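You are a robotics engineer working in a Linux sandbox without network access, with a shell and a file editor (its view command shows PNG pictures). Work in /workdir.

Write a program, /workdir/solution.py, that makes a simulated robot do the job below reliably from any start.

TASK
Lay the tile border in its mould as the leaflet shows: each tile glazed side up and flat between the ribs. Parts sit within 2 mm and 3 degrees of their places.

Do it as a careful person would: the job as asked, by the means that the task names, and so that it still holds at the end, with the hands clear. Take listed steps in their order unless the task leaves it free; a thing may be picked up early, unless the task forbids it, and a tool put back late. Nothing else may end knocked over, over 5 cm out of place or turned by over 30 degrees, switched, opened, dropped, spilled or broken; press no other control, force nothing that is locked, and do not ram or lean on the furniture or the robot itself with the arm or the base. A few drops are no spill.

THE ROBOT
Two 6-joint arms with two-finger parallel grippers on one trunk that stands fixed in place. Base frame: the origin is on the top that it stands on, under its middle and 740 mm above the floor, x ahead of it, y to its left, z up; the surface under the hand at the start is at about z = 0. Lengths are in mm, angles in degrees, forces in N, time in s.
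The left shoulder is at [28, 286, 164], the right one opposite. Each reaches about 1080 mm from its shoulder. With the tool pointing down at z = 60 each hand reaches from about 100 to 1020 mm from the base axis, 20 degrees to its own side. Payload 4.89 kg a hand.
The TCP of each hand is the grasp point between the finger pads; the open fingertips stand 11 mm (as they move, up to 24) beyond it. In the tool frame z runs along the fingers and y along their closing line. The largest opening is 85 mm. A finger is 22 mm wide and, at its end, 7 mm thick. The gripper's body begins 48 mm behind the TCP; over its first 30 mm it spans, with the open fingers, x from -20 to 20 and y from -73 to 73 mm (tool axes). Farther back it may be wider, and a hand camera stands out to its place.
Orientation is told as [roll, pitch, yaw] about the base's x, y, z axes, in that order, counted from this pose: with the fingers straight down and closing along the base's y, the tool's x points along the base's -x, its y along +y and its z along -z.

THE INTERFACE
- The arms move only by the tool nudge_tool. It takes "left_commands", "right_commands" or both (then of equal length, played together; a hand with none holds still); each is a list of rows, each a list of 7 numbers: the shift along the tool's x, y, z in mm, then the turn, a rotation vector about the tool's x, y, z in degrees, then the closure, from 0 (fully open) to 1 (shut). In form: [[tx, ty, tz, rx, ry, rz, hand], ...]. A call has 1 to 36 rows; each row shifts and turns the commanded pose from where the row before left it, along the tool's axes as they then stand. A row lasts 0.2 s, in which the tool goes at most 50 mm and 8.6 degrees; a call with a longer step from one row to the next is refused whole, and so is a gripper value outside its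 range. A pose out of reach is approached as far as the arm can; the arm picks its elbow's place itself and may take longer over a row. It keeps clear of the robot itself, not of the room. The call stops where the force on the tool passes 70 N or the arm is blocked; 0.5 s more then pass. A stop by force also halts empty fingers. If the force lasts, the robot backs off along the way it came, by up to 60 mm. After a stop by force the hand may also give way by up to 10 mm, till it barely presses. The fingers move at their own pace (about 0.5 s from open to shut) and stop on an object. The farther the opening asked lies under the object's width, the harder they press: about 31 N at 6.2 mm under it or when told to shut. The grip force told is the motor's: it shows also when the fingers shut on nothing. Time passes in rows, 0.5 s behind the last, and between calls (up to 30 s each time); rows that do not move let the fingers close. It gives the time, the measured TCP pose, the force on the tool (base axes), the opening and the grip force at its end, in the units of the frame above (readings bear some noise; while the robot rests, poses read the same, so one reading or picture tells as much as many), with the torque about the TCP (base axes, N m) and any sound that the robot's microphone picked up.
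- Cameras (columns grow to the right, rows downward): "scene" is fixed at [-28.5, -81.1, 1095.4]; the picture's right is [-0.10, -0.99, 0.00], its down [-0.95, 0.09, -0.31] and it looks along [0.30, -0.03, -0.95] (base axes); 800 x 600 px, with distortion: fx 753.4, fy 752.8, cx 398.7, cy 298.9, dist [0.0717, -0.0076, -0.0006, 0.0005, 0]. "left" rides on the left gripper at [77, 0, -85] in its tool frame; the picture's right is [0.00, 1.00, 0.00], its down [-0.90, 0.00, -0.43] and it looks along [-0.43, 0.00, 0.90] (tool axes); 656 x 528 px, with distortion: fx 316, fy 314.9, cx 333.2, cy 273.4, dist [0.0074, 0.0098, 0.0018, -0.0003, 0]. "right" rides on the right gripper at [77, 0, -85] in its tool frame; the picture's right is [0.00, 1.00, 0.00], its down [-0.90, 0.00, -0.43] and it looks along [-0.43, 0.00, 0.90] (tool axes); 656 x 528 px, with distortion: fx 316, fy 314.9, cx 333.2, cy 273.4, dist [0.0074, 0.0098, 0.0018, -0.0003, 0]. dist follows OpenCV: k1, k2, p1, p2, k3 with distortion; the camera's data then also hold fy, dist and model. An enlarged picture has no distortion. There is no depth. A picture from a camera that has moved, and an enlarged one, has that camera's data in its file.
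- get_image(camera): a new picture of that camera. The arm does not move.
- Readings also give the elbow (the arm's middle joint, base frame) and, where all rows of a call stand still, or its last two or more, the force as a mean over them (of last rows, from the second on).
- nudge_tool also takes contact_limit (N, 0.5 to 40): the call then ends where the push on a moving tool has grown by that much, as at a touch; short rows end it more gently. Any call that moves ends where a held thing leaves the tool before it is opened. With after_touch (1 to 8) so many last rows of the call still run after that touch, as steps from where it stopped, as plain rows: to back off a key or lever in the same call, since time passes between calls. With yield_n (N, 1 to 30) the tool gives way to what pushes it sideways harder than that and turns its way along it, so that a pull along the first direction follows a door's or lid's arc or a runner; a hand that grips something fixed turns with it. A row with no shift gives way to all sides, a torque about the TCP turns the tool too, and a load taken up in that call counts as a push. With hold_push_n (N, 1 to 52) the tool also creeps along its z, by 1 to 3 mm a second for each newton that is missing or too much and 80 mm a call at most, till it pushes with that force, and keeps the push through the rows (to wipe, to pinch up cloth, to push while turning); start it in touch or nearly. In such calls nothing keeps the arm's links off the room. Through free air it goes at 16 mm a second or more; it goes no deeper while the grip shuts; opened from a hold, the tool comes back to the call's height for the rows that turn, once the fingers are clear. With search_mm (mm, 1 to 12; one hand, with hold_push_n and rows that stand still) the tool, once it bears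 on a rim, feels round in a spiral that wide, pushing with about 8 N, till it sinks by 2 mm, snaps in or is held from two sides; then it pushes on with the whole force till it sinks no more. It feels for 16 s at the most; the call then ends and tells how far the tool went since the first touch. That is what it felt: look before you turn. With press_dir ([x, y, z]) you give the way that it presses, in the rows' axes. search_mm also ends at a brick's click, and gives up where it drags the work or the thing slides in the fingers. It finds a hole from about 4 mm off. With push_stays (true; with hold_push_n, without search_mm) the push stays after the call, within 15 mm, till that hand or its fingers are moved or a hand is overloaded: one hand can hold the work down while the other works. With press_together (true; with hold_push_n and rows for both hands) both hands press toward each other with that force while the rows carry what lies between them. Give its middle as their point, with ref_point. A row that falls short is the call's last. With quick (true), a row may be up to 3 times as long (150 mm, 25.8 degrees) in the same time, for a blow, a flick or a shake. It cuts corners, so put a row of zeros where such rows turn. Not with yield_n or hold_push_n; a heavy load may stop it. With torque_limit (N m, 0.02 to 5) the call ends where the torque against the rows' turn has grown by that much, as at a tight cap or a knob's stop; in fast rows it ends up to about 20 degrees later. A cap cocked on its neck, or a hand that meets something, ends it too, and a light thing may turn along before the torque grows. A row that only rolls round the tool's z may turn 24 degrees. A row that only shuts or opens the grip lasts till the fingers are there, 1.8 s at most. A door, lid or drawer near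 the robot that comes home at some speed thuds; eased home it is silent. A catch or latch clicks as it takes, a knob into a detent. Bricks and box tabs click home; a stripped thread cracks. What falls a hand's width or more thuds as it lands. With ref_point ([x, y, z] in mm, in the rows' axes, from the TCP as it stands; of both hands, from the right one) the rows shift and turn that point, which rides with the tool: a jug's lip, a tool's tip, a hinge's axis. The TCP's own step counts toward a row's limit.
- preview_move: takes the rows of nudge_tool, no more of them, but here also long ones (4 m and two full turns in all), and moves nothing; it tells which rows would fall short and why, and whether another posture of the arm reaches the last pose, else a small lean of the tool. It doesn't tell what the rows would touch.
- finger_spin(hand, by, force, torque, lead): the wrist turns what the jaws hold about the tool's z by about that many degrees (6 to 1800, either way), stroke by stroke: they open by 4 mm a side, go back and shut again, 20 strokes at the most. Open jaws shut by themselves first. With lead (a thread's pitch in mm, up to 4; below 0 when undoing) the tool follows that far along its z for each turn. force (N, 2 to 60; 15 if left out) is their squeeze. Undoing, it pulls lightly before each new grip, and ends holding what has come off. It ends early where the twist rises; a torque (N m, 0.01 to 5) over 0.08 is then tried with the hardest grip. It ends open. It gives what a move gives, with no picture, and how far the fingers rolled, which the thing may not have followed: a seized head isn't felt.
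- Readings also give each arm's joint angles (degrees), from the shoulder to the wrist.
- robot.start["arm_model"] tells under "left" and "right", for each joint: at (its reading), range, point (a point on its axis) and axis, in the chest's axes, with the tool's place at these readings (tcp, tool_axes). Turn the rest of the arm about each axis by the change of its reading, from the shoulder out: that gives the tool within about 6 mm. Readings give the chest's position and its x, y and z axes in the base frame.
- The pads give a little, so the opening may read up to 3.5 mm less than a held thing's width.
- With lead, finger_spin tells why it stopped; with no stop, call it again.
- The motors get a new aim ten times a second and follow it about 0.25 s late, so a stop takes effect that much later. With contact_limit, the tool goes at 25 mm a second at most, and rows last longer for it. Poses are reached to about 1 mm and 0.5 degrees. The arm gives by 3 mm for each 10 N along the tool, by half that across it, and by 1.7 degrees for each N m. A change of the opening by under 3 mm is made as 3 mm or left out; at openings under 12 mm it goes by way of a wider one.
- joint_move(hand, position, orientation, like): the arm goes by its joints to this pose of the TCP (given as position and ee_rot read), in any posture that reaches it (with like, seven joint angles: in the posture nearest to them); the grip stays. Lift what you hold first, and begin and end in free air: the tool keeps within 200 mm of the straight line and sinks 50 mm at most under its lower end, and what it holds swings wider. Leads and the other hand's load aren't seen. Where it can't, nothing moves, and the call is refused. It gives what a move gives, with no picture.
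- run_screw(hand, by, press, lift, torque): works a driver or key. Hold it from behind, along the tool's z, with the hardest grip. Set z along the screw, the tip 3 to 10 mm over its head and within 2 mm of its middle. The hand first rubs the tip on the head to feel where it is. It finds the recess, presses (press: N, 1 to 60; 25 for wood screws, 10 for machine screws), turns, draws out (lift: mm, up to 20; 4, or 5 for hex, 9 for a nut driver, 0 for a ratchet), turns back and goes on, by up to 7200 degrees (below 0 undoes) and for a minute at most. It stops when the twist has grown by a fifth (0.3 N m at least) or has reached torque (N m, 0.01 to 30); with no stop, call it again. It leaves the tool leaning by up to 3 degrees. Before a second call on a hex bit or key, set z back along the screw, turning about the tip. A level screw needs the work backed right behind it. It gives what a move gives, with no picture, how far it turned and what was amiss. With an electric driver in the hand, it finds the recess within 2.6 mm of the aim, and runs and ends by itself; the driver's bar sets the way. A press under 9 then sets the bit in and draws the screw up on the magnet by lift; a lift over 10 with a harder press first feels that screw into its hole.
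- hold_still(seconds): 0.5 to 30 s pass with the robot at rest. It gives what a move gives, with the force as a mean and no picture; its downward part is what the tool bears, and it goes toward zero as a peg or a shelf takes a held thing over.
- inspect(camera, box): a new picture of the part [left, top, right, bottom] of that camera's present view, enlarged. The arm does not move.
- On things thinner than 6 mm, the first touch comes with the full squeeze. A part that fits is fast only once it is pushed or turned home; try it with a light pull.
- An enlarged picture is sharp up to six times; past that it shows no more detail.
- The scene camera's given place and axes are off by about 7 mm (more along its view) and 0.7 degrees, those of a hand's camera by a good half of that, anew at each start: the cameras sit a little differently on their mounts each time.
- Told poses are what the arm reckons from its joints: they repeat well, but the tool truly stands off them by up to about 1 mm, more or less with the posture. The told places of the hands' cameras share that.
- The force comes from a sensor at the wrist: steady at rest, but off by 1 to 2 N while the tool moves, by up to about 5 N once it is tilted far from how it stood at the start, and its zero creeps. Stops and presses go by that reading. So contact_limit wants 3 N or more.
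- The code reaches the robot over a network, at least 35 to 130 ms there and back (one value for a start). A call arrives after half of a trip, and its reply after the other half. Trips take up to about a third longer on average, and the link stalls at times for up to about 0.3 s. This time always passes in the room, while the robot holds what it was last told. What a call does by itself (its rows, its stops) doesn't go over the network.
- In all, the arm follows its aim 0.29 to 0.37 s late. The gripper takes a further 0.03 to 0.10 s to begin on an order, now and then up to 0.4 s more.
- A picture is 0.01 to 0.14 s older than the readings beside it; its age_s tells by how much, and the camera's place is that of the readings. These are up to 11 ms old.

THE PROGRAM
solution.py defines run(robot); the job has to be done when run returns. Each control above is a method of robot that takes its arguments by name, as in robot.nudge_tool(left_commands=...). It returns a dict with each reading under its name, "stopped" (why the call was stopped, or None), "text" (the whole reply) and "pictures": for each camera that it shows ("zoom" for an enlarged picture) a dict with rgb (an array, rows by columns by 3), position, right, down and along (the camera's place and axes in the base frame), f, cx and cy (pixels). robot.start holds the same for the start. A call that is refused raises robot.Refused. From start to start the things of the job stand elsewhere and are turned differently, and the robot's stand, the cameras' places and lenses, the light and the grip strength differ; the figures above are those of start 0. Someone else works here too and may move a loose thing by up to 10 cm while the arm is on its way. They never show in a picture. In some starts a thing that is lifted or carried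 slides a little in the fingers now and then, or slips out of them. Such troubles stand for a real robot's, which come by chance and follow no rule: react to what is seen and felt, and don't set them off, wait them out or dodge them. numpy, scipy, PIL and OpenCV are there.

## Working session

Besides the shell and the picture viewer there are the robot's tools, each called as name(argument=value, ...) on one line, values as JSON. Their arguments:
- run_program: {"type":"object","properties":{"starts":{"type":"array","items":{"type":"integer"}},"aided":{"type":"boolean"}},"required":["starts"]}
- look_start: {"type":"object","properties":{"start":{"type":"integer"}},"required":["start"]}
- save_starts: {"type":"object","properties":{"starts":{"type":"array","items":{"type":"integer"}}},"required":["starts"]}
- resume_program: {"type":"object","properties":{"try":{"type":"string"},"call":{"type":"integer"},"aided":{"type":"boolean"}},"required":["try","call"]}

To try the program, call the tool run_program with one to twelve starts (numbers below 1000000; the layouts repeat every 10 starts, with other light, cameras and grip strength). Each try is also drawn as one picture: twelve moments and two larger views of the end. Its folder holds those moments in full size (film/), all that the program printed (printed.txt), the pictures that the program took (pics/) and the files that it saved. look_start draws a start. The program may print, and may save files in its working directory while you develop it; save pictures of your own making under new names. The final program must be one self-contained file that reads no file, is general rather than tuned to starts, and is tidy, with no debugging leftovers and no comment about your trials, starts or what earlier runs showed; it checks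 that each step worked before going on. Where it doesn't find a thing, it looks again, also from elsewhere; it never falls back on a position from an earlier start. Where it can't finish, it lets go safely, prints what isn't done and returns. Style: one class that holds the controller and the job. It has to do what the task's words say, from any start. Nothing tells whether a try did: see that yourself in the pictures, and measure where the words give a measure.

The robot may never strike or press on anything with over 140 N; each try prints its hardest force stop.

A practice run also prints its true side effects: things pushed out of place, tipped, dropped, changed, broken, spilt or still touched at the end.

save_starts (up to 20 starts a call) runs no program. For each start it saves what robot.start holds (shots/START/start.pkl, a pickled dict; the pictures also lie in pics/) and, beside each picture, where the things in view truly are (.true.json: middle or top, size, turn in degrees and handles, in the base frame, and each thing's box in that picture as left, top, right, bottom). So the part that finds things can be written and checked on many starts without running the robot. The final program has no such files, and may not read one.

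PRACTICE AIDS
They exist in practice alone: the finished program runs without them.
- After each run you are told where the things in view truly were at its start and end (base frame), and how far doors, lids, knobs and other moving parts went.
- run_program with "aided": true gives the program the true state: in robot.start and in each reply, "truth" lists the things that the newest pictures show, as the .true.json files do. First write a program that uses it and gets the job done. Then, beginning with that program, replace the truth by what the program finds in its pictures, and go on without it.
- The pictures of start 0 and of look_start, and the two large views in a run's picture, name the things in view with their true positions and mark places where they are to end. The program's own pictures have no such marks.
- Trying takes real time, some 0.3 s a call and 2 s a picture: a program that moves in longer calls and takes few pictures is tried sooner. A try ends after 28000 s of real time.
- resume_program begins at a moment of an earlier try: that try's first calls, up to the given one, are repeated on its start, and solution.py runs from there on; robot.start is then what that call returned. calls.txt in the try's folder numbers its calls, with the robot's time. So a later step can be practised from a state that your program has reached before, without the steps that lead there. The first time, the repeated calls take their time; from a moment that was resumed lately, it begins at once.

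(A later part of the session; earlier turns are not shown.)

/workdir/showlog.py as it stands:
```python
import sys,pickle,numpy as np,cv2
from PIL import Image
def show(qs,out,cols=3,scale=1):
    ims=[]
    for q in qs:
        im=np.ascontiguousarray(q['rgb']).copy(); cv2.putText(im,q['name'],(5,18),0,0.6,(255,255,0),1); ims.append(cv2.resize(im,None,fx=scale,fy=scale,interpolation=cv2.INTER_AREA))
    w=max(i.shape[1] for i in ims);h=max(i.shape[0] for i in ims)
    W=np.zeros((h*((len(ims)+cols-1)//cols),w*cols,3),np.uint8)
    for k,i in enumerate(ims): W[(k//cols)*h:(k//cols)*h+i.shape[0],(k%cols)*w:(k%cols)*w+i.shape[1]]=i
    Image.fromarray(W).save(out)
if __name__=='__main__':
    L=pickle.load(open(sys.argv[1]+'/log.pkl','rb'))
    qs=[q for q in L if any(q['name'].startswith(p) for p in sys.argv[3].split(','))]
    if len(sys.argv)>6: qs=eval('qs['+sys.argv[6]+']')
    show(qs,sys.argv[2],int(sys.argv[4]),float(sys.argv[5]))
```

run_program(starts=[1,2,3,5,7,9], aided=true)

```text
start 1: the program ran to its end; ended at 361 s after 267 calls; force stops 0; side effects: none; picture: runs/006_start1/film.png
truly, at the start (base frame, mm): mosaic mould middle [244.0, 13.0, 16.0], turned -92.0 degrees; square yellow tile middle [353.0, 285.0, 15.0], turned -92.0 degrees; narrow red tile middle [252.0, -222.0, 15.0], turned -92.0 degrees; square green tile middle [266.0, 207.0, 15.0], turned -92.0 degrees; narrow brown tile middle [351.0, -164.0, 15.0], turned 179.0 degrees; narrow red tile middle [165.0, -275.0, 15.0], turned -92.0 degrees; narrow green tile middle [169.0, -165.0, 15.0], turned -92.0 degrees; square black tile middle [184.0, 290.0, 15.0], turned -92.0 degrees; square brown tile middle [351.0, 205.0, 15.0], turned -92.0 degrees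; narrow red tile middle [335.0, -280.0, 15.0], turned -92.0 degrees; narrow black tile middle [167.0, -220.0, 15.0], turned -92.0 degrees; narrow green tile middle [254.0, -167.0, 15.0], turned -92.0 degrees; square yellow tile middle [268.0, 287.0, 15.0], turned -92.0 degrees; narrow red tile middle [337.0, -225.0, 15.0], turned -92.0 degrees; narrow yellow tile middle [250.0, -277.0, 15.0], turned -92.0 degrees; leaflet middle [550.0, -428.0, 133.0], turned -85.0 degrees
truly, at the end (base frame, mm): mosaic mould middle [244.0, 13.0, 16.0], turned -92.0 degrees; square green tile middle [277.0, 38.0, 25.0], turned -92.0 degrees; narrow brown tile middle [276.0, -1.0, 25.0], turned -92.0 degrees; narrow red tile middle [221.0, -77.0, 25.0], turned -92.0 degrees; square black tile middle [272.0, -91.0, 25.0], turned -92.0 degrees; narrow green tile middle [224.0, 0.0, 25.0], turned -92.0 degrees; square brown tile middle [227.0, 92.0, 25.0], turned -91.0 degrees; narrow red tile middle [275.0, -27.0, 25.0], turned -92.0 degrees; narrow black tile middle [224.0, 27.0, 25.0], turned -92.0 degrees; narrow green tile middle [274.0, -53.0, 25.0], turned -92.0 degrees; square yellow tile middle [222.0, -38.0, 25.0], turned -92.0 degrees; narrow yellow tile middle [220.0, -103.0, 25.0], turned -91.0 degrees; leaflet middle [550.0, -428.0, 133.0], turned -85.0 degrees; orange t-shirt middle [286.0, 473.0, 31.0], its own corners (two of the hem, then the upper outer ends) [[254.0, 462.0, 9.0], [280.0, 455.0, 1.0], [344.0, 387.0, 1.0], [259.0, 573.0, 2.0]], the middle of its top edge [330.0, 490.0, 2.0], 22% lying open
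19.9 -103.2   66.2   88.     0. ] -> [219.8, -104.0, 66.5] [0.0, -0.4, 88.3] F [0.2, 0.7, -0.6] op 48.8 34.2  349.9 
held [  0.2   0.  -22.5] -180.0 1 exp z -22.2
right [ 219.9 -103.2   52.1   88.     0. ] -> [220.0, -103.8, 52.1] [-0.3, 0.0, 88.3] F [-0.8, 0.8, 0.8] op 48.8 33.9 stopped in row 6 (right hand): the force on the tool changed by as much as was asked; the commanded pose now lies on the row's line, as far along as t 352.0 
right [ 220.  -103.7   52.1   88.     0. ] -> [220.1, -103.7, 52.1] [0.1, 0.3, 87.7] F [-0.1, 0.5, -0.1] op 58.0 0.0  352.9 
right [ 219.9 -103.2   95.    88.     0. ] -> [220.0, -102.8, 95.5] [0.3, -0.2, 87.7] F [-0.4, 0.4, -0.5] op 58.0 0.0  354.2 
want [ 219.9 -103.2] [([220.0, -103.0, 25.0], -91.0, 0, [19.0, 31.0])]
right [295.   12.8 150.    0.    0. ] -> [295.2, 13.2, 150.2] [0.1, 0.2, 0.0] F [-0.5, 0.0, -0.5] op 58.0 0.0  357.4 
right [ 400. -330.  330.    0.    0.] -> [399.3, -330.2, 330.5] [0.1, 0.0, 0.1] F [-0.6, 0.6, -0.2] op 58.0 0.0  360.5

start 2: the program ran to its end; ended at 379 s after 264 calls; force stops 0; side effects: none; picture: runs/006_start2/film.png
truly, at the start (base frame, mm): mosaic mould middle [255.0, 26.0, 16.0], turned -89.0 degrees; square yellow tile middle [358.0, 318.0, 15.0], turned -154.0 degrees; narrow red tile middle [277.0, -209.0, 15.0], turned -89.0 degrees; square green tile middle [266.0, 221.0, 15.0], turned -89.0 degrees; narrow brown tile middle [375.0, -140.0, 15.0], turned 21.0 degrees; narrow red tile middle [194.0, -266.0, 15.0], turned -89.0 degrees; narrow green tile middle [191.0, -156.0, 15.0], turned -89.0 degrees; square black tile middle [179.0, 299.0, 15.0], turned -89.0 degrees; narrow green tile middle [181.0, 219.0, 15.0], turned -89.0 degrees; square brown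 tile middle [347.0, 236.0, 15.0], turned 103.0 degrees; narrow red tile middle [364.0, -261.0, 15.0], turned -89.0 degrees; narrow black tile middle [192.0, -211.0, 15.0], turned -89.0 degrees; narrow green tile middle [276.0, -154.0, 15.0], turned -89.0 degrees; square yellow tile middle [264.0, 301.0, 15.0], turned -89.0 degrees; narrow red tile middle [362.0, -206.0, 15.0], turned -89.0 degrees; narrow yellow tile middle [279.0, -264.0, 15.0], turned -89.0 degrees
truly, at the end (base frame, mm): mosaic mould middle [255.0, 26.0, 16.0], turned -89.0 degrees; square yellow tile middle [285.0, 130.0, 25.0], turned -89.0 degrees; narrow red tile middle [234.0, 64.0, 25.0], turned -88.0 degrees; square green tile middle [287.0, 52.0, 25.0], turned -89.0 degrees; narrow brown tile middle [288.0, 13.0, 25.0], turned 91.0 degrees; narrow red tile middle [238.0, -65.0, 25.0], turned -89.0 degrees; narrow green tile middle [233.0, 142.0, 25.0], turned -88.0 degrees; square black tile middle [290.0, -78.0, 25.0], turned -89.0 degrees; narrow green tile middle [236.0, 12.0, 25.0], turned -88.0 degrees; square brown tile middle [233.0, 104.0, 25.0], turned 92.0 degrees; narrow red tile middle [286.0, 92.0, 25.0], turned -89.0 degrees; narrow black tile middle [235.0, 39.0, 25.0], turned -89.0 degrees; narrow green tile middle [289.0, -38.0, 25.0], turned -89.0 degrees; square yellow tile middle [236.0, -26.0, 25.0], turned -89.0 degrees; narrow red tile middle [288.0, -13.0, 25.0], turned -89.0 degrees; narrow yellow tile middle [238.0, -92.0, 25.0], turned -89.0 degrees
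2.1  364.9 
right [237.  -91.3  66.2  91.    0. ] -> [237.4, -91.0, 66.2] [-0.2, -0.1, 91.0] F [0.2, -0.3, -0.4] op 49.3 21.6  367.0 
held [ -0.4   0.  -23.2] -180.0 0 exp z -22.2
right [237.  -91.3  52.4  91.    0. ] -> [237.6, -91.0, 52.4] [-0.2, -0.1, 91.0] F [0.2, -0.1, 0.9] op 49.3 21.9 stopped in row 6 (right hand): the force on the tool changed by as much as was asked; the commanded pose now lies on the row's line, as far along as t 369.1 
right [237.5 -91.1  52.4  91.    0. ] -> [237.5, -91.0, 52.3] [-0.2, -0.1, 91.0] F [0.2, 0.0, 0.1] op 57.4 0.1  370.7 
right [237.  -91.3  95.   91.    0. ] -> [237.1, -91.5, 94.5] [0.2, 0.3, 91.0] F [-0.1, 0.1, -0.4] op 57.4 0.0  372.1 
want [237.  -91.3] [([238.0, -92.0, 25.0], -89.0, 0, [19.0, 31.0])]
right [306.   26.1 150.    0.    0. ] -> [306.6, 26.0, 149.0] [-0.3, 0.3, -0.2] F [0.2, -0.1, -0.4] op 57.4 0.1  375.5 
right [ 400. -330.  330.    0.    0.] -> [399.0, -331.3, 329.0] [0.4, -0.3, -0.1] F [-0.3, 0.1, -0.3] op 57.4 0.2  378.6

start 3: the program ran to its end; ended at 350 s after 257 calls; force stops 0; side effects: none; picture: runs/006_start3/film.png
truly, at the start (base frame, mm): mosaic mould middle [246.0, 20.0, 16.0], turned -92.0 degrees; square yellow tile middle [344.0, 295.0, 15.0], turned -141.0 degrees; narrow red tile middle [252.0, -216.0, 15.0], turned -92.0 degrees; square green tile middle [270.0, 214.0, 15.0], turned -92.0 degrees; narrow brown tile middle [339.0, -164.0, 15.0], turned -92.0 degrees; narrow red tile middle [165.0, -267.0, 15.0], turned -92.0 degrees; narrow green tile middle [169.0, -157.0, 15.0], turned -92.0 degrees; square black tile middle [188.0, 297.0, 15.0], turned -92.0 degrees; narrow green tile middle [169.0, 217.0, 15.0], turned -84.0 degrees; square brown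 tile middle [355.0, 210.0, 15.0], turned -92.0 degrees; narrow red tile middle [335.0, -274.0, 15.0], turned -92.0 degrees; narrow black tile middle [167.0, -212.0, 15.0], turned -92.0 degrees; narrow green tile middle [254.0, -161.0, 15.0], turned -92.0 degrees; square yellow tile middle [273.0, 294.0, 15.0], turned -92.0 degrees; narrow red tile middle [323.0, -205.0, 15.0], turned 74.0 degrees; narrow yellow tile middle [250.0, -271.0, 15.0], turned -92.0 degrees
truly, at the end (base frame, mm): mosaic mould middle [246.0, 20.0, 16.0], turned -92.0 degrees; square yellow tile middle [282.0, 123.0, 25.0], turned -92.0 degrees; narrow red tile middle [227.0, 60.0, 25.0], turned -92.0 degrees; square green tile middle [279.0, 45.0, 25.0], turned -92.0 degrees; narrow brown tile middle [278.0, 5.0, 25.0], turned -92.0 degrees; narrow red tile middle [222.0, -71.0, 25.0], turned -92.0 degrees; narrow green tile middle [231.0, 138.0, 25.0], turned -92.0 degrees; square black tile middle [274.0, -85.0, 25.0], turned -92.0 degrees; narrow green tile middle [225.0, 7.0, 25.0], turned -92.0 degrees; square brown tile middle [229.0, 98.0, 25.0], turned -92.0 degrees; narrow red tile middle [276.0, -21.0, 25.0], turned -92.0 degrees; narrow black tile middle [227.0, 33.0, 25.0], turned -92.0 degrees; narrow green tile middle [276.0, -46.0, 25.0], turned -92.0 degrees; square yellow tile middle [224.0, -32.0, 25.0], turned -92.0 degrees; narrow red tile middle [280.0, 84.0, 25.0], turned 88.0 degrees; narrow yellow tile middle [221.0, -96.0, 25.0], turned -93.0 degrees
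] op 49.2 24.3  336.6 
right [221.9 -96.2  66.2  88.    0. ] -> [221.1, -96.4, 65.7] [0.1, 0.1, 88.0] F [-0.1, -0.9, 0.9] op 49.2 24.7  338.8 
held [ -0.1   0.4 -22.7] -180.0 0 exp z -22.2
right [221.9 -96.2  52.4  88.    0. ] -> [221.6, -96.2, 52.4] [0.0, 0.1, 88.0] F [0.4, -0.5, 2.0] op 49.2 25.2 stopped in row 5 (right hand): the force on the tool changed by as much as was asked; the commanded pose now lies on the row's line, as far along as t 340.6 
right [221.7 -96.2  52.4  88.    0. ] -> [221.6, -96.2, 52.4] [0.0, 0.1, 88.0] F [0.0, -0.8, 1.1] op 57.2 0.2  342.1 
right [221.9 -96.2  95.   88.    0. ] -> [222.4, -95.9, 94.7] [0.0, 0.0, 88.0] F [0.0, 0.4, -0.1] op 57.2 0.0  343.5 
want [221.9 -96.2] [([221.0, -96.0, 25.0], -93.0, 0, [19.0, 31.0])]
right [297.   19.8 150.    0.    0. ] -> [297.1, 19.6, 150.1] [-0.1, 0.1, 0.1] F [-1.3, 0.0, 0.2] op 57.2 0.1  346.7 
right [ 400. -330.  330.    0.    0.] -> [400.0, -330.0, 330.5] [0.2, 0.0, 0.2] F [-0.7, 1.0, 0.4] op 57.2 0.1  349.7

start 5: the program ran to its end; ended at 363 s after 268 calls; force stops 0; side effects: none; picture: runs/006_start5/film.png
truly, at the start (base frame, mm): mosaic mould middle [256.0, 125.0, 16.0], turned -93.0 degrees; square yellow tile middle [362.0, 386.0, 15.0], turned 41.0 degrees; narrow red tile middle [258.0, -110.0, 15.0], turned -93.0 degrees; square green tile middle [283.0, 319.0, 15.0], turned -93.0 degrees; narrow brown tile middle [346.0, -60.0, 15.0], turned -93.0 degrees; narrow red tile middle [170.0, -160.0, 15.0], turned -93.0 degrees; narrow green tile middle [176.0, -50.0, 15.0], turned -93.0 degrees; square black tile middle [203.0, 404.0, 15.0], turned -93.0 degrees; narrow green tile middle [198.0, 324.0, 15.0], turned -93.0 degrees; square brown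 tile middle [368.0, 314.0, 15.0], turned -93.0 degrees; narrow red tile middle [340.0, -170.0, 15.0], turned -93.0 degrees; narrow black tile middle [173.0, -105.0, 15.0], turned -93.0 degrees; narrow green tile middle [261.0, -55.0, 15.0], turned -93.0 degrees; square yellow tile middle [288.0, 399.0, 15.0], turned -93.0 degrees; narrow red tile middle [343.0, -115.0, 15.0], turned -93.0 degrees; narrow yellow tile middle [255.0, -165.0, 15.0], turned -93.0 degrees
truly, at the end (base frame, mm): mosaic mould middle [256.0, 125.0, 16.0], turned -93.0 degrees; square yellow tile middle [294.0, 227.0, 25.0], turned 87.0 degrees; narrow red tile middle [238.0, 165.0, 25.0], turned -93.0 degrees; square green tile middle [289.0, 150.0, 25.0], turned -93.0 degrees; narrow red tile middle [231.0, 36.0, 25.0], turned -93.0 degrees; narrow green tile middle [242.0, 243.0, 25.0], turned -93.0 degrees; square black tile middle [282.0, 20.0, 25.0], turned -93.0 degrees; square brown tile middle [241.0, 204.0, 25.0], turned -93.0 degrees; narrow red tile middle [285.0, 85.0, 25.0], turned -93.0 degrees; narrow black tile middle [237.0, 139.0, 25.0], turned -93.0 degrees; narrow green tile middle [284.0, 58.0, 25.0], turned -93.0 degrees; square yellow tile middle [233.0, 75.0, 25.0], turned -93.0 degrees; narrow red tile middle [292.0, 188.0, 25.0], turned -93.0 degrees; narrow yellow tile middle [229.0, 10.0, 25.0], turned -93.0 degrees; leaflet middle [544.0, -257.0, 133.0], turned -91.0 degrees; orange t-shirt middle [286.0, 573.0, 31.0], its own corners (two of the hem, then the upper outer ends) [[254.0, 562.0, 9.0], [280.0, 555.0, 1.0], [344.0, 487.0, 1.0], [259.0, 673.0, 2.0]], the middle of its top edge [330.0, 590.0, 2.0], 22% lying open
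.2] op 49.1 26.0  348.4 
right [229.9   9.2  66.2  87.    0. ] -> [230.2, 9.7, 66.2] [0.1, 0.1, 87.2] F [-0.3, -0.7, 0.2] op 49.1 25.0  350.7 
held [ -0.2   0.3 -22.2] -180.0 0 exp z -22.2
right [229.9   9.2  52.6  87.    0. ] -> [229.7, 9.1, 52.6] [0.0, 0.0, 87.2] F [-0.3, -0.5, 1.7] op 49.1 25.4 stopped in row 6 (right hand): the force on the tool changed by as much as was asked; the commanded pose now lies on the row's line, as far along as t 352.7 
right [229.7   9.1  52.6  87.    0. ] -> [229.7, 9.1, 52.6] [0.0, 0.1, 86.7] F [-0.3, -0.2, 0.1] op 57.2 0.0  354.3 
right [229.9   9.2  95.   87.    0. ] -> [230.8, 9.0, 94.3] [0.0, 0.0, 86.7] F [-0.9, -0.6, -0.2] op 57.2 0.0  355.7 
want [229.9   9.2] [([229.0, 10.0, 25.0], -93.0, 0, [19.0, 31.0])]
right [307.  124.7 150.    0.    0. ] -> [307.8, 124.0, 149.8] [-0.1, 0.2, 0.0] F [-0.6, -0.6, 0.0] op 57.2 0.0  359.0 
right [ 400. -330.  330.    0.    0.] -> [399.9, -331.0, 329.2] [0.0, 0.0, 0.1] F [-0.7, -0.4, 0.1] op 57.2 0.0  362.6

start 7: the program ran to its end; ended at 341 s after 249 calls; force stops 0; side effects: none; picture: runs/006_start7/film.png
truly, at the start (base frame, mm): mosaic mould middle [246.0, 22.0, 16.0], turned -93.0 degrees; square yellow tile middle [362.0, 291.0, 15.0], turned -93.0 degrees; narrow red tile middle [263.0, -230.0, 15.0], turned -86.0 degrees; square green tile middle [273.0, 216.0, 15.0], turned -93.0 degrees; narrow brown tile middle [337.0, -163.0, 15.0], turned -93.0 degrees; narrow red tile middle [161.0, -264.0, 15.0], turned -93.0 degrees; narrow green tile middle [167.0, -154.0, 15.0], turned -93.0 degrees; square black tile middle [204.0, 276.0, 15.0], turned 21.0 degrees; square brown tile middle [376.0, 225.0, 15.0], turned 176.0 degrees; narrow red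 tile middle [330.0, -273.0, 15.0], turned -93.0 degrees; narrow black tile middle [164.0, -209.0, 15.0], turned -93.0 degrees; narrow green tile middle [252.0, -159.0, 15.0], turned -93.0 degrees; square yellow tile middle [277.0, 296.0, 15.0], turned -93.0 degrees; narrow red tile middle [334.0, -218.0, 15.0], turned -93.0 degrees; narrow yellow tile middle [246.0, -269.0, 15.0], turned -93.0 degrees; leaflet middle [537.0, -462.0, 133.0], turned -91.0 degrees
truly, at the end (base frame, mm): mosaic mould middle [246.0, 22.0, 16.0], turned -93.0 degrees; square yellow tile middle [284.0, 124.0, 25.0], turned -93.0 degrees; narrow red tile middle [228.0, 62.0, 25.0], turned -93.0 degrees; square green tile middle [279.0, 46.0, 25.0], turned -94.0 degrees; narrow brown tile middle [278.0, 7.0, 25.0], turned -93.0 degrees; narrow red tile middle [221.0, -68.0, 25.0], turned -93.0 degrees; narrow green tile middle [232.0, 140.0, 25.0], turned -93.0 degrees; square black tile middle [272.0, -84.0, 25.0], turned 87.0 degrees; narrow green tile middle [225.0, 10.0, 25.0], turned -93.0 degrees; square brown tile middle [230.0, 101.0, 25.0], turned 177.0 degrees; narrow red tile middle [276.0, -19.0, 25.0], turned -93.0 degrees; narrow black tile middle [226.0, 36.0, 25.0], turned -93.0 degrees; narrow green tile middle [275.0, -44.0, 25.0], turned -93.0 degrees; square yellow tile middle [267.0, 160.0, 30.0], turned -93.0 degrees; narrow red tile middle [282.0, 85.0, 25.0], turned -93.0 degrees; narrow yellow tile middle [220.0, -94.0, 25.0], turned -93.0 degrees
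 30.1  327.9 
right [219.9 -93.8  66.2  87.    0. ] -> [219.4, -94.2, 66.6] [0.1, 0.2, 86.7] F [-0.4, 0.2, -1.7] op 48.8 29.6  330.0 
held [  0.6   1.2 -23.6] -180.0 0 exp z -22.2
right [219.9 -93.8  52.3  87.    0. ] -> [219.7, -94.2, 52.3] [0.0, 0.1, 86.8] F [-0.7, 0.2, 1.1] op 48.8 29.4 stopped in row 6 (right hand): the force on the tool changed by as much as was asked; the commanded pose now lies on the row's line, as far along as t 332.1 
right [219.7 -94.1  52.3  87.    0. ] -> [220.1, -93.8, 52.2] [0.0, 0.1, 87.3] F [-0.7, -0.1, -0.3] op 56.9 0.1  333.6 
right [219.9 -93.8  95.   87.    0. ] -> [220.0, -93.9, 94.9] [0.0, 0.1, 87.2] F [-0.8, -0.2, -1.5] op 56.9 0.1  334.9 
want [219.9 -93.8] [([220.0, -94.0, 25.0], -93.0, 0, [19.0, 31.0])]
right [297.   21.7 150.    0.    0. ] -> [296.9, 22.1, 150.3] [0.3, -0.1, -0.2] F [-1.1, 0.2, -0.8] op 56.9 0.0  338.2 
right [ 400. -330.  330.    0.    0.] -> [400.2, -330.3, 330.8] [0.4, -0.1, -0.2] F [-0.9, 0.5, -0.7] op 56.9 0.0  341.2

start 9: the program ran to its end; ended at 321 s after 242 calls; force stops 0; side effects: none; picture: runs/006_start9/film.png
truly, at the start (base frame, mm): mosaic mould middle [251.0, -21.0, 16.0], turned -88.0 degrees; square yellow tile middle [341.0, 258.0, 15.0], turned -88.0 degrees; narrow red tile middle [276.0, -255.0, 15.0], turned -88.0 degrees; square green tile middle [259.0, 175.0, 15.0], turned -88.0 degrees; narrow brown tile middle [359.0, -197.0, 15.0], turned -88.0 degrees; narrow red tile middle [193.0, -313.0, 15.0], turned -88.0 degrees; narrow green tile middle [189.0, -203.0, 15.0], turned -88.0 degrees; square black tile middle [171.0, 251.0, 15.0], turned -88.0 degrees; narrow green tile middle [163.0, 159.0, 15.0], turned 62.0 degrees; square brown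 tile middle [358.0, 183.0, 15.0], turned -125.0 degrees; narrow red tile middle [363.0, -307.0, 15.0], turned -88.0 degrees; narrow black tile middle [191.0, -258.0, 15.0], turned -88.0 degrees; narrow green tile middle [274.0, -200.0, 15.0], turned -88.0 degrees; square yellow tile middle [256.0, 255.0, 15.0], turned -88.0 degrees; narrow red tile middle [361.0, -252.0, 15.0], turned -88.0 degrees; narrow yellow tile middle [278.0, -310.0, 15.0], turned -88.0 degrees
truly, at the end (base frame, mm): mosaic mould middle [251.0, -21.0, 16.0], turned -88.0 degrees; square yellow tile middle [279.0, 84.0, 25.0], turned -88.0 degrees; narrow red tile middle [230.0, 17.0, 25.0], turned -88.0 degrees; square green tile middle [282.0, 6.0, 25.0], turned -88.0 degrees; narrow brown tile middle [283.0, -32.0, 25.0], turned -88.0 degrees; narrow red tile middle [234.0, -112.0, 25.0], turned -87.0 degrees; narrow green tile middle [232.0, -34.0, 25.0], turned -88.0 degrees; square black tile middle [287.0, -124.0, 25.0], turned -88.0 degrees; narrow green tile middle [227.0, 95.0, 25.0], turned 92.0 degrees; square brown tile middle [228.0, 56.0, 25.0], turned -88.0 degrees; narrow red tile middle [284.0, -58.0, 25.0], turned -87.0 degrees; narrow black tile middle [231.0, -9.0, 25.0], turned -88.0 degrees; narrow green tile middle [285.0, -85.0, 25.0], turned -88.0 degrees; square yellow tile middle [233.0, -74.0, 25.0], turned -88.0 degrees; narrow red tile middle [281.0, 45.0, 25.0], turned -88.0 degrees; narrow yellow tile middle [235.0, -138.0, 25.0], turned -89.0 degrees
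 -138.6   66.2   92.     0. ] -> [235.1, -138.5, 65.8] [0.0, 0.0, 91.9] F [0.0, -0.3, -1.5] op 49.1 15.8  310.2 
held [ -0.1  -0.5 -22.8] -180.0 0 exp z -22.2
right [ 235.1 -138.6   52.2   92.     0. ] -> [235.6, -138.3, 52.2] [0.0, 0.0, 91.8] F [-0.4, 0.4, 0.4] op 49.1 15.9 stopped in row 5 (right hand): the force on the tool changed by as much as was asked; the commanded pose now lies on the row's line, as far along as t 312.0 
right [ 235.5 -138.4   52.2   92.     0. ] -> [235.2, -139.2, 52.3] [0.0, -0.1, 92.3] F [0.0, 0.4, -0.5] op 57.2 0.1  313.5 
right [ 235.1 -138.6   95.    92.     0. ] -> [234.9, -138.7, 94.9] [-0.1, -0.1, 92.3] F [-0.8, 0.3, -1.0] op 57.2 0.1  314.8 
want [ 235.1 -138.6] [([235.0, -138.0, 25.0], -89.0, 0, [19.0, 31.0])]
right [302.  -20.8 150.    0.    0. ] -> [302.1, -20.5, 148.9] [-0.3, 0.0, 0.0] F [-0.3, -0.3, -1.0] op 57.2 0.2  318.1 
right [ 400. -330.  330.    0.    0.] -> [399.4, -329.8, 329.4] [0.2, 0.0, 0.1] F [-0.4, -0.2, -0.8] op 57.2 0.0  320.9
```

```bash
cd /workdir; for d in $(ls -d runs/*|tail -6); do echo $d; grep -E '^held|SKIP|LEAN|LOST|MOVED|SLID|NONE|TILTED|left the tool|Error|leaflet|^want.*, [1-9][0-9]*, \[' $d/printed.txt | cut -c1-200 | awk '/^held/{printf "%s | ", substr($0,5); next}{print}'; done
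```

```text
runs/006_start1
 [  0.2  -0.6 -19.6] -180.0 0 exp z -19.2 |  [ -0.2  -0.1 -19.7] -180.0 0 exp z -19.2 |  [ -0.6   1.6 -19.1] -180.0 0 exp z -19.2 | SLID
 [  0.4   1.  -18.6] -181.0 0 exp z -19.2 |  [  0.    0.1 -19.3] -180.0 0 exp z -19.2 |  [  0.2   0.7 -20.1] -180.0 1 exp z -19.2 | LEAN -92.0 25 49
 [ -0.1   0.6 -19.1] -180.0 0 exp z -19.2 |  [  0.6   0.7 -22.7] -180.0 0 exp z -22.2 |  [  0.4  -1.3 -22.9] -180.0 1 exp z -22.2 |  [ -0.1   0.5 -22.4] -180.0 0 exp z -22.2 | LEAN -2.0 15 23
 [  0.5   0.2 -22. ] -180.0 0 exp z -22.2 |  [  0.    0.3 -22.2] -180.0 0 exp z -22.2 |  [  0.2   0.7 -22.8] -180.0 0 exp z -22.2 | LEAN 88.0 15 49
 [  0.1   0.3 -22.8] -181.0 0 exp z -22.2 | LOST
LEAN -2.0 15 23
 [  0.2   0.  -22.5] -180.0 1 exp z -22.2 | runs/006_start2
 [ -0.8  -0.5 -19.1] -180.0 0 exp z -19.2 | LOST
 [  0.   -0.2 -18.8] -180.0 0 exp z -19.2 |  [ -0.3   0.2 -19.6] -180.0 1 exp z -19.2 |  [ -0.3   0.  -18.9] 0.0 0 exp z -19.2 |  [  0.4  -0.7 -22. ] -180.0 1 exp z -19.2 |  [ -0.6   0.8 -19.3] -180.0 0 exp z -19.2 | LEAN -89.0 25 49
 [ -0.4   0.7 -19.1] -180.0 0 exp z -19.2 |  [ -0.4   0.  -22.2] -180.0 0 exp z -22.2 |  [ -0.4   0.2 -22.7] 0.0 0 exp z -22.2 |  [  0.1   1.7 -22. ] -181.0 0 exp z -22.2 | SLID
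 [  0.1   0.5 -23.2] -179.0 0 exp z -22.2 | LEAN -89.0 15 49
 [ -0.1   1.  -23. ] -180.0 0 exp z -22.2 | LEAN -89.0 15 49
 [ -0.2   0.1 -22.3] -180.0 0 exp z -22.2 | LEAN 1.0 15 23
 [  0.1  -0.6 -22.5] -180.0 0 exp z -22.2 |  [ -0.4   0.  -23.2] -180.0 0 exp z -22.2 | runs/006_start3
 [ -0.1  -0.6 -19.5] -180.0 0 exp z -19.2 |  [  0.1   0.  -20.1] 0.0 0 exp z -19.2 |  [ -0.2   0.5 -19.7] -180.0 0 exp z -19.2 |  [  0.   -0.2 -19.8] -180.0 0 exp z -19.2 |  [ -0.2  -0.4 -19.9] -180.0 0 exp z -19.2 |  [ -0.5  -0.2 -19.8] -180.0 0 exp z -19.2 | LEAN -92.0 25 49
 [ -0.1   1.3 -20. ] -180.0 0 exp z -19.2 |  [ -0.3  -1.  -22. ] -180.0 0 exp z -22.2 |  [ -0.6  -0.4 -21.3] -180.0 0 exp z -22.2 |  [  0.3  -0.1 -22.6] -180.0 0 exp z -22.2 | LEAN -2.0 15 23
 [  0.    0.2 -22. ] -180.0 0 exp z -22.2 | LEAN -84.0 15 49
 [ -0.7  -0.2 -22.6] -180.0 0 exp z -22.2 |  [ -0.3  -1.1 -22.6] -180.0 0 exp z -22.2 | LEAN 88.0 15 49
 [  0.3   1.  -22.1] -180.0 0 exp z -22.2 |  [ -0.1   0.4 -22.7] -180.0 0 exp z -22.2 | runs/006_start5
 [  0.   -0.1 -20.3] 0.0 0 exp z -19.2 |  [ -0.7  -0.4 -19.2] -180.0 0 exp z -19.2 |  [  0.2   0.  -20.1] -180.0 1 exp z -19.2 |  [  0.    0.4 -19.4] -180.0 0 exp z -19.2 |  [ -0.5   0.9 -20.5] -180.0 0 exp z -19.2 |  [ -0.5  -0.4 -19.2] -180.0 0 exp z -19.2 | LEAN -3.0 25 49
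 [ -0.2   0.4 -19.7] -180.0 0 exp z -19.2 |  [  0.2   0.3 -22.3] -180.0 0 exp z -22.2 | left [278.8 238.1  65.8  87.   -0.3] -> [278.8, 238.1, 65.8] [-0.2, -0.3, 87.0] F [-0.1, 0.3, 0.1] op 40.0 0.1 stopped in row 6 (left hand): the held thing left the tool; the commanded pose is now the
LOST
 [ -0.3  -0.1 -22.3] -180.0 0 exp z -22.2 |  [ -0.2  -0.4 -22.4] -180.0 0 exp z -22.2 | right [ 1.949e+02 -1.920e+01  6.630e+01  8.700e+01 -1.000e-01] -> [194.9, -19.2, 66.3] [0.1, -0.1, 87.0] F [-0.2, -0.1, -0.1] op 40.0 0.1 stopped in row 5 (right hand): the held thing left the tool; t
LOST
 [ -0.8  -0.7 -22.8] -181.0 0 exp z -22.2 | LEAN -93.0 25 49
 [ -0.3  -0.1 -21.6] -180.0 0 exp z -22.2 | LEAN -3.0 15 49
 [  0.5   0.9 -21.9] -180.0 0 exp z -22.2 |  [  0.    0.6 -22.9] -180.0 0 exp z -22.2 |  [ -0.2   0.3 -22.2] -180.0 0 exp z -22.2 | runs/006_start7
 [  0.1   0.1 -19. ] -180.0 0 exp z -19.2 |  [  0.4   0.8 -19.6] -180.0 0 exp z -19.2 |  [  0.4   0.4 -19.7] -181.0 0 exp z -19.2 |  [  0.3  -0.8 -20.1] -180.0 0 exp z -19.2 |  [  0.5   0.9 -21.5] -180.0 1 exp z -19.2 |  [ -0.6   0.  -19.4] -180.0 1 exp z -19.2 | LEAN -69.0 15 49
 [  0.2   0.1 -21. ] 0.0 0 exp z -19.2 |  [  0.   -0.6 -23.1] -181.0 0 exp z -22.2 |  [ -0.3  -0.2 -22.8] 90.0 0 exp z -22.2 |  [  0.1   0.5 -22. ] -180.0 0 exp z -22.2 | LEAN -3.0 15 23
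 [ -0.1   0.2 -21.6] -180.0 0 exp z -22.2 | LEAN -93.0 15 49
 [  0.2   0.1 -22.3] -181.0 1 exp z -22.2 | left [245.2  97.7  65.3  87.3  -0.5] -> [245.2, 97.7, 65.3] [0.0, -0.5, 87.3] F [-1.0, 0.2, -1.0] op 40.0 0.1 stopped in row 8 (left hand): the held thing left the tool; the commanded pose is now the 
LOST
TILTED {'name': 'square yellow tile', 'centre': [267.0, 160.0, 30.0], 'size': [49.0, 49.0, 12.0], 'yaw': -92.0, 'tilt': 43, 'foot_top_z': [9.0, 51.0]}
NONE square yellow tile
LEAN 87.0 15 49
 [  0.4  -0.6 -22.2] -180.0 0 exp z -22.2 |  [  0.6   1.2 -23.6] -180.0 0 exp z -22.2 | runs/006_start9
 [  0.4   0.  -19. ] -180.0 0 exp z -19.2 |  [ -0.1   0.5 -18.9] -180.0 0 exp z -19.2 |  [  0.6   0.3 -20. ] -180.0 0 exp z -19.2 |  [ -0.5   0.4 -19.1] -180.0 0 exp z -19.2 |  [ -0.3   1.  -19. ] -180.0 0 exp z -19.2 |  [ -0.1  -0.2 -19.4] -180.0 1 exp z -19.2 | LEAN -88.0 15 49
 [  0.4   0.1 -19.7] -180.0 0 exp z -19.2 |  [  0.5  -0.2 -21.6] 0.0 1 exp z -22.2 |  [  0.3   1.  -22.4] -180.0 0 exp z -22.2 |  [ -0.2  -0.2 -22.6] -180.0 0 exp z -22.2 | LEAN 2.0 15 23
 [ -0.2  -0.2 -22.6] -181.0 0 exp z -22.2 |  [  0.1   0.7 -22.2] -180.0 0 exp z -22.2 |  [  0.5   0.4 -22.2] -180.0 0 exp z -22.2 | LEAN 2.0 25 23
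 [ -0.2   0.  -21.8] -180.0 1 exp z -22.2 |  [ -0.1  -0.5 -22.8] -180.0 0 exp z -22.2 | 
```

```bash
cd /workdir; for d in runs/006_start{1,2,5,7}; do echo $d; grep -B6 -A4 -E '^LOST' $d/printed.txt | cut -c1-220; done; python3 - <<'EOF'
import pickle,sys
sys.path.insert(0,'/workdir')
from showlog import show
qs=[]
for s in (1,2,5,7):
    L=pickle.load(open(f'/workdir/runs/006_start{s}/log.pkl','rb'))
    qs+=[q for q in L if q['name'].startswith('lost2')]
L=pickle.load(open(f'/workdir/runs/006_start2/log.pkl','rb'))
qs+=[q for q in L if q['name'].startswith('hover') and 'black' in q['name']]
L=pickle.load(open(f'/workdir/runs/006_start7/log.pkl','rb'))
qs+=[q for q in L if q['name'].startswith('hover') and 'black' in q['name']]
qs+=[q for q in L if q['name'].startswith('after') and 'black' in q['name']]
qs+=[q for q in L if q['name'].startswith('end')]
show(qs,'/workdir/my/a.png',4,0.75)
EOF
```

```text
runs/006_start1
want [220.8 -77.2] [([221.0, -77.0, 25.0], -92.0, 0, [19.0, 31.0])]
----- narrow yellow tile [250.0, -277.0, 15.0] -92.0 88.0
right [ 250. -277.   95.   88.    0.] -> [250.0, -276.4, 95.5] [0.2, -0.1, 88.2] F [-0.5, 0.8, -0.6] op 65.9 0.1  319.7 
right [ 250.  -277.    37.2   88.     0. ] -> [250.2, -277.7, 40.2] [0.2, 0.1, 88.2] F [-0.1, 0.2, -0.1] op 65.9 0.2  321.8 
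right [ 250.  -277.    37.2   88.     0. ] -> [250.8, -277.3, 43.1] [0.1, 0.0, 88.2] F [-1.3, 0.3, 9.3] op 40.5 1.2  323.3 
right [ 219.9 -103.2   66.2   88.     0. ] -> [219.5, -102.6, 65.9] [-0.1, 0.3, 87.7] F [-0.1, 0.3, -0.1] op 40.1 0.0  325.4 
LOST
right [ 219.8 -103.   130.    88.     0. ] -> [219.9, -102.6, 130.2] [-0.2, 0.0, 88.2] F [0.0, 0.9, -0.1] op 68.0 0.0  326.6 
----- narrow yellow tile [250.0, -277.0, 15.0] -92.0 88.0
LEAN -2.0 15 23
right [ 256.2 -277.2  110.    -2.    15. ] -> [256.4, -277.6, 109.8] [0.2, 15.0, -1.9] F [0.1, 0.8, 0.2] op 40.9 0.0  330.5 
runs/006_start2
left [400. 330. 330.   0.   0.] -> [401.0, 329.5, 329.6] [0.1, 0.1, 0.0] F [0.0, -0.4, 0.0] op 57.4 0.1  56.0 
----- narrow red tile [362.0, -206.0, 15.0] -89.0 91.0
right [ 362. -206.   95.   91.    0.] -> [362.0, -206.4, 94.9] [0.2, 0.3, 90.7] F [0.3, -0.2, 0.4] op 66.0 0.0  59.8 
right [ 362.  -206.    34.2   91.     0. ] -> [362.3, -206.4, 37.4] [0.6, 0.3, 91.1] F [-1.2, -0.7, 10.1] op 67.6 3.4  62.1 
right [ 362.  -206.    34.2   91.     0. ] -> [359.6, -206.0, 41.8] [1.3, 0.4, 91.1] F [-11.0, -0.8, 29.1] op 44.3 10.2  63.8 
right [285.9  91.5  63.2  91.    0. ] -> [286.8, 91.7, 58.8] [-0.8, -0.3, 91.1] F [0.1, -0.5, -0.2] op 40.3 0.1  66.9 
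LOST
right [286.2  91.6 130.   91.    0. ] -> [285.8, 91.4, 127.8] [-0.4, -0.1, 91.1] F [0.1, -0.2, -0.5] op 68.5 0.1  68.2 
----- narrow red tile [364.0, -261.0, 15.0] -89.0 91.0
right [ 364. -261.   95.   91.    0.] -> [363.4, -261.1, 93.8] [-0.3, -0.3, 91.1] F [-0.2, 0.3, 0.1] op 65.7 0.1  71.4 
right [ 364.  -261.    34.2   91.     0. ] -> [364.0, -261.3, 33.3] [-0.3, -0.1, 91.1] F [0.3, -0.4, 0.3] op 65.7 0.1  73.7 
runs/006_start5
right [ 400. -330.  330.    0.    0.] -> [399.7, -330.5, 327.7] [0.0, 0.2, 0.0] F [0.4, -0.2, 0.0] op 56.7 0.1  195.8 
----- square brown tile [368.0, 314.0, 15.0] -93.0 87.0
left [368. 314.  95.  87.   0.] -> [367.9, 313.9, 94.9] [0.0, -0.4, 87.0] F [0.5, 0.7, 0.3] op 65.9 0.1  199.5 
left [368.  314.   37.2  87.    0. ] -> [368.1, 314.3, 37.4] [0.0, -0.1, 87.0] F [0.3, 0.5, 0.4] op 65.9 0.1  201.6 
left [368.  314.   37.2  87.    0. ] -> [368.0, 314.3, 37.5] [0.0, -0.1, 87.0] F [0.1, 0.6, 1.1] op 49.1 25.6  203.0 
left [278.8 238.1  65.8  87.   -0.3] -> [278.8, 238.1, 65.8] [-0.2, -0.3, 87.0] F [-0.1, 0.3, 0.1] op 40.0 0.1 stopped in row 6 (left hand): the held thing left the tool; the commanded pose is now the measured one 204.7 
LOST
left [278.8 238.1 130.   87.   -0.3] -> [278.8, 238.1, 129.9] [-0.2, -0.2, 87.0] F [0.2, 0.5, -0.8] op 68.0 0.0  206.0 
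----- square brown tile [333.0, 285.0, 15.0] -94.0 86.0
left [333. 285.  95.  86.   0.] -> [332.8, 285.5, 95.4] [0.1, 0.0, 85.9] F [0.5, 0.1, 0.0] op 65.1 0.1  207.6 
left [333.  285.   37.2  86.    0. ] -> [332.5, 284.7, 37.4] [0.0, -0.2, 85.9] F [0.9, 0.2, 0.4] op 65.1 0.1  209.7 
--
want [238.1 165. ] [([238.0, 165.0, 25.0], -93.0, 0, [19.0, 31.0])]
----- narrow black tile [173.0, -105.0, 15.0] -93.0 87.0
right [ 173. -105.   95.   87.    0.] -> [172.5, -105.4, 95.1] [0.0, 0.1, 87.0] F [-0.1, -0.2, 0.1] op 65.9 0.0  239.4 
right [ 173.  -105.    37.2   87.     0. ] -> [172.9, -104.9, 38.3] [0.0, 0.3, 87.0] F [-0.2, -0.4, 0.4] op 65.9 0.0  241.4 
right [ 173.  -105.    37.2   87.     0. ] -> [173.1, -104.7, 38.5] [0.0, 0.3, 87.0] F [-0.5, -0.6, 4.4] op 48.9 25.3  243.1 
right [ 1.949e+02 -1.920e+01  6.630e+01  8.700e+01 -1.000e-01] -> [194.9, -19.2, 66.3] [0.1, -0.1, 87.0] F [-0.2, -0.1, -0.1] op 40.0 0.1 stopped in row 5 (right hand): the held thing left the tool; the commanded pose is
LOST
right [ 1.949e+02 -1.920e+01  1.300e+02  8.700e+01 -1.000e-01] -> [194.8, -19.5, 130.0] [0.0, -0.2, 87.0] F [-0.5, -0.2, -0.5] op 68.0 0.0  245.9 
----- narrow black tile [181.0, -75.0, 15.0] -94.0 86.0
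right [181. -75.  95.  86.   0.] -> [180.8, -74.9, 94.5] [0.0, -0.1, 86.1] F [0.1, 0.3, 0.2] op 68.0 0.1  247.4 
right [181.  -75.   37.2  86.    0. ] -> [180.7, -74.7, 37.2] [0.0, 0.1, 86.1] F [-0.3, 0.1, 0.4] op 64.8 0.1  249.5 
runs/006_start7
want [225.3  10.1] [([225.0, 10.0, 25.0], -93.0, 0, [19.0, 31.0])]
----- square yellow tile [277.0, 296.0, 15.0] -93.0 87.0
left [277. 296.  95.  87.   0.] -> [276.0, 295.4, 95.2] [0.0, 0.4, 86.8] F [-0.7, -0.3, -0.6] op 66.1 0.1  284.7 
left [277.  296.   37.2  87.    0. ] -> [276.5, 296.7, 37.1] [0.0, 0.1, 86.8] F [-0.6, 0.4, -0.1] op 66.1 0.1  286.7 
left [277.  296.   37.2  87.    0. ] -> [277.5, 296.1, 37.5] [0.4, -0.2, 86.8] F [-0.6, 0.5, 0.2] op 48.8 30.1  288.2 
left [245.2  97.7  65.3  87.3  -0.5] -> [245.2, 97.7, 65.3] [0.0, -0.5, 87.3] F [-1.0, 0.2, -1.0] op 40.0 0.1 stopped in row 8 (left hand): the held thing left the tool; the commanded pose is now the measured one 290.4 
LOST
left [245.2  97.7 130.   87.3  -0.5] -> [245.1, 97.7, 129.9] [0.0, -0.1, 87.3] F [-1.0, 0.1, -1.1] op 68.0 0.1  291.6 
TILTED {'name': 'square yellow tile', 'centre': [267.0, 160.0, 30.0], 'size': [49.0, 49.0, 12.0], 'yaw': -92.0, 'tilt': 43, 'foot_top_z': [9.0, 51.0]}
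NONE square yellow tile
left [400. 330. 330.   0.   0.] -> [400.3, 329.8, 330.7] [0.1, -0.2, -0.2] F [-0.8, -0.1, -0.8] op 68.0 0.0  294.9 
```

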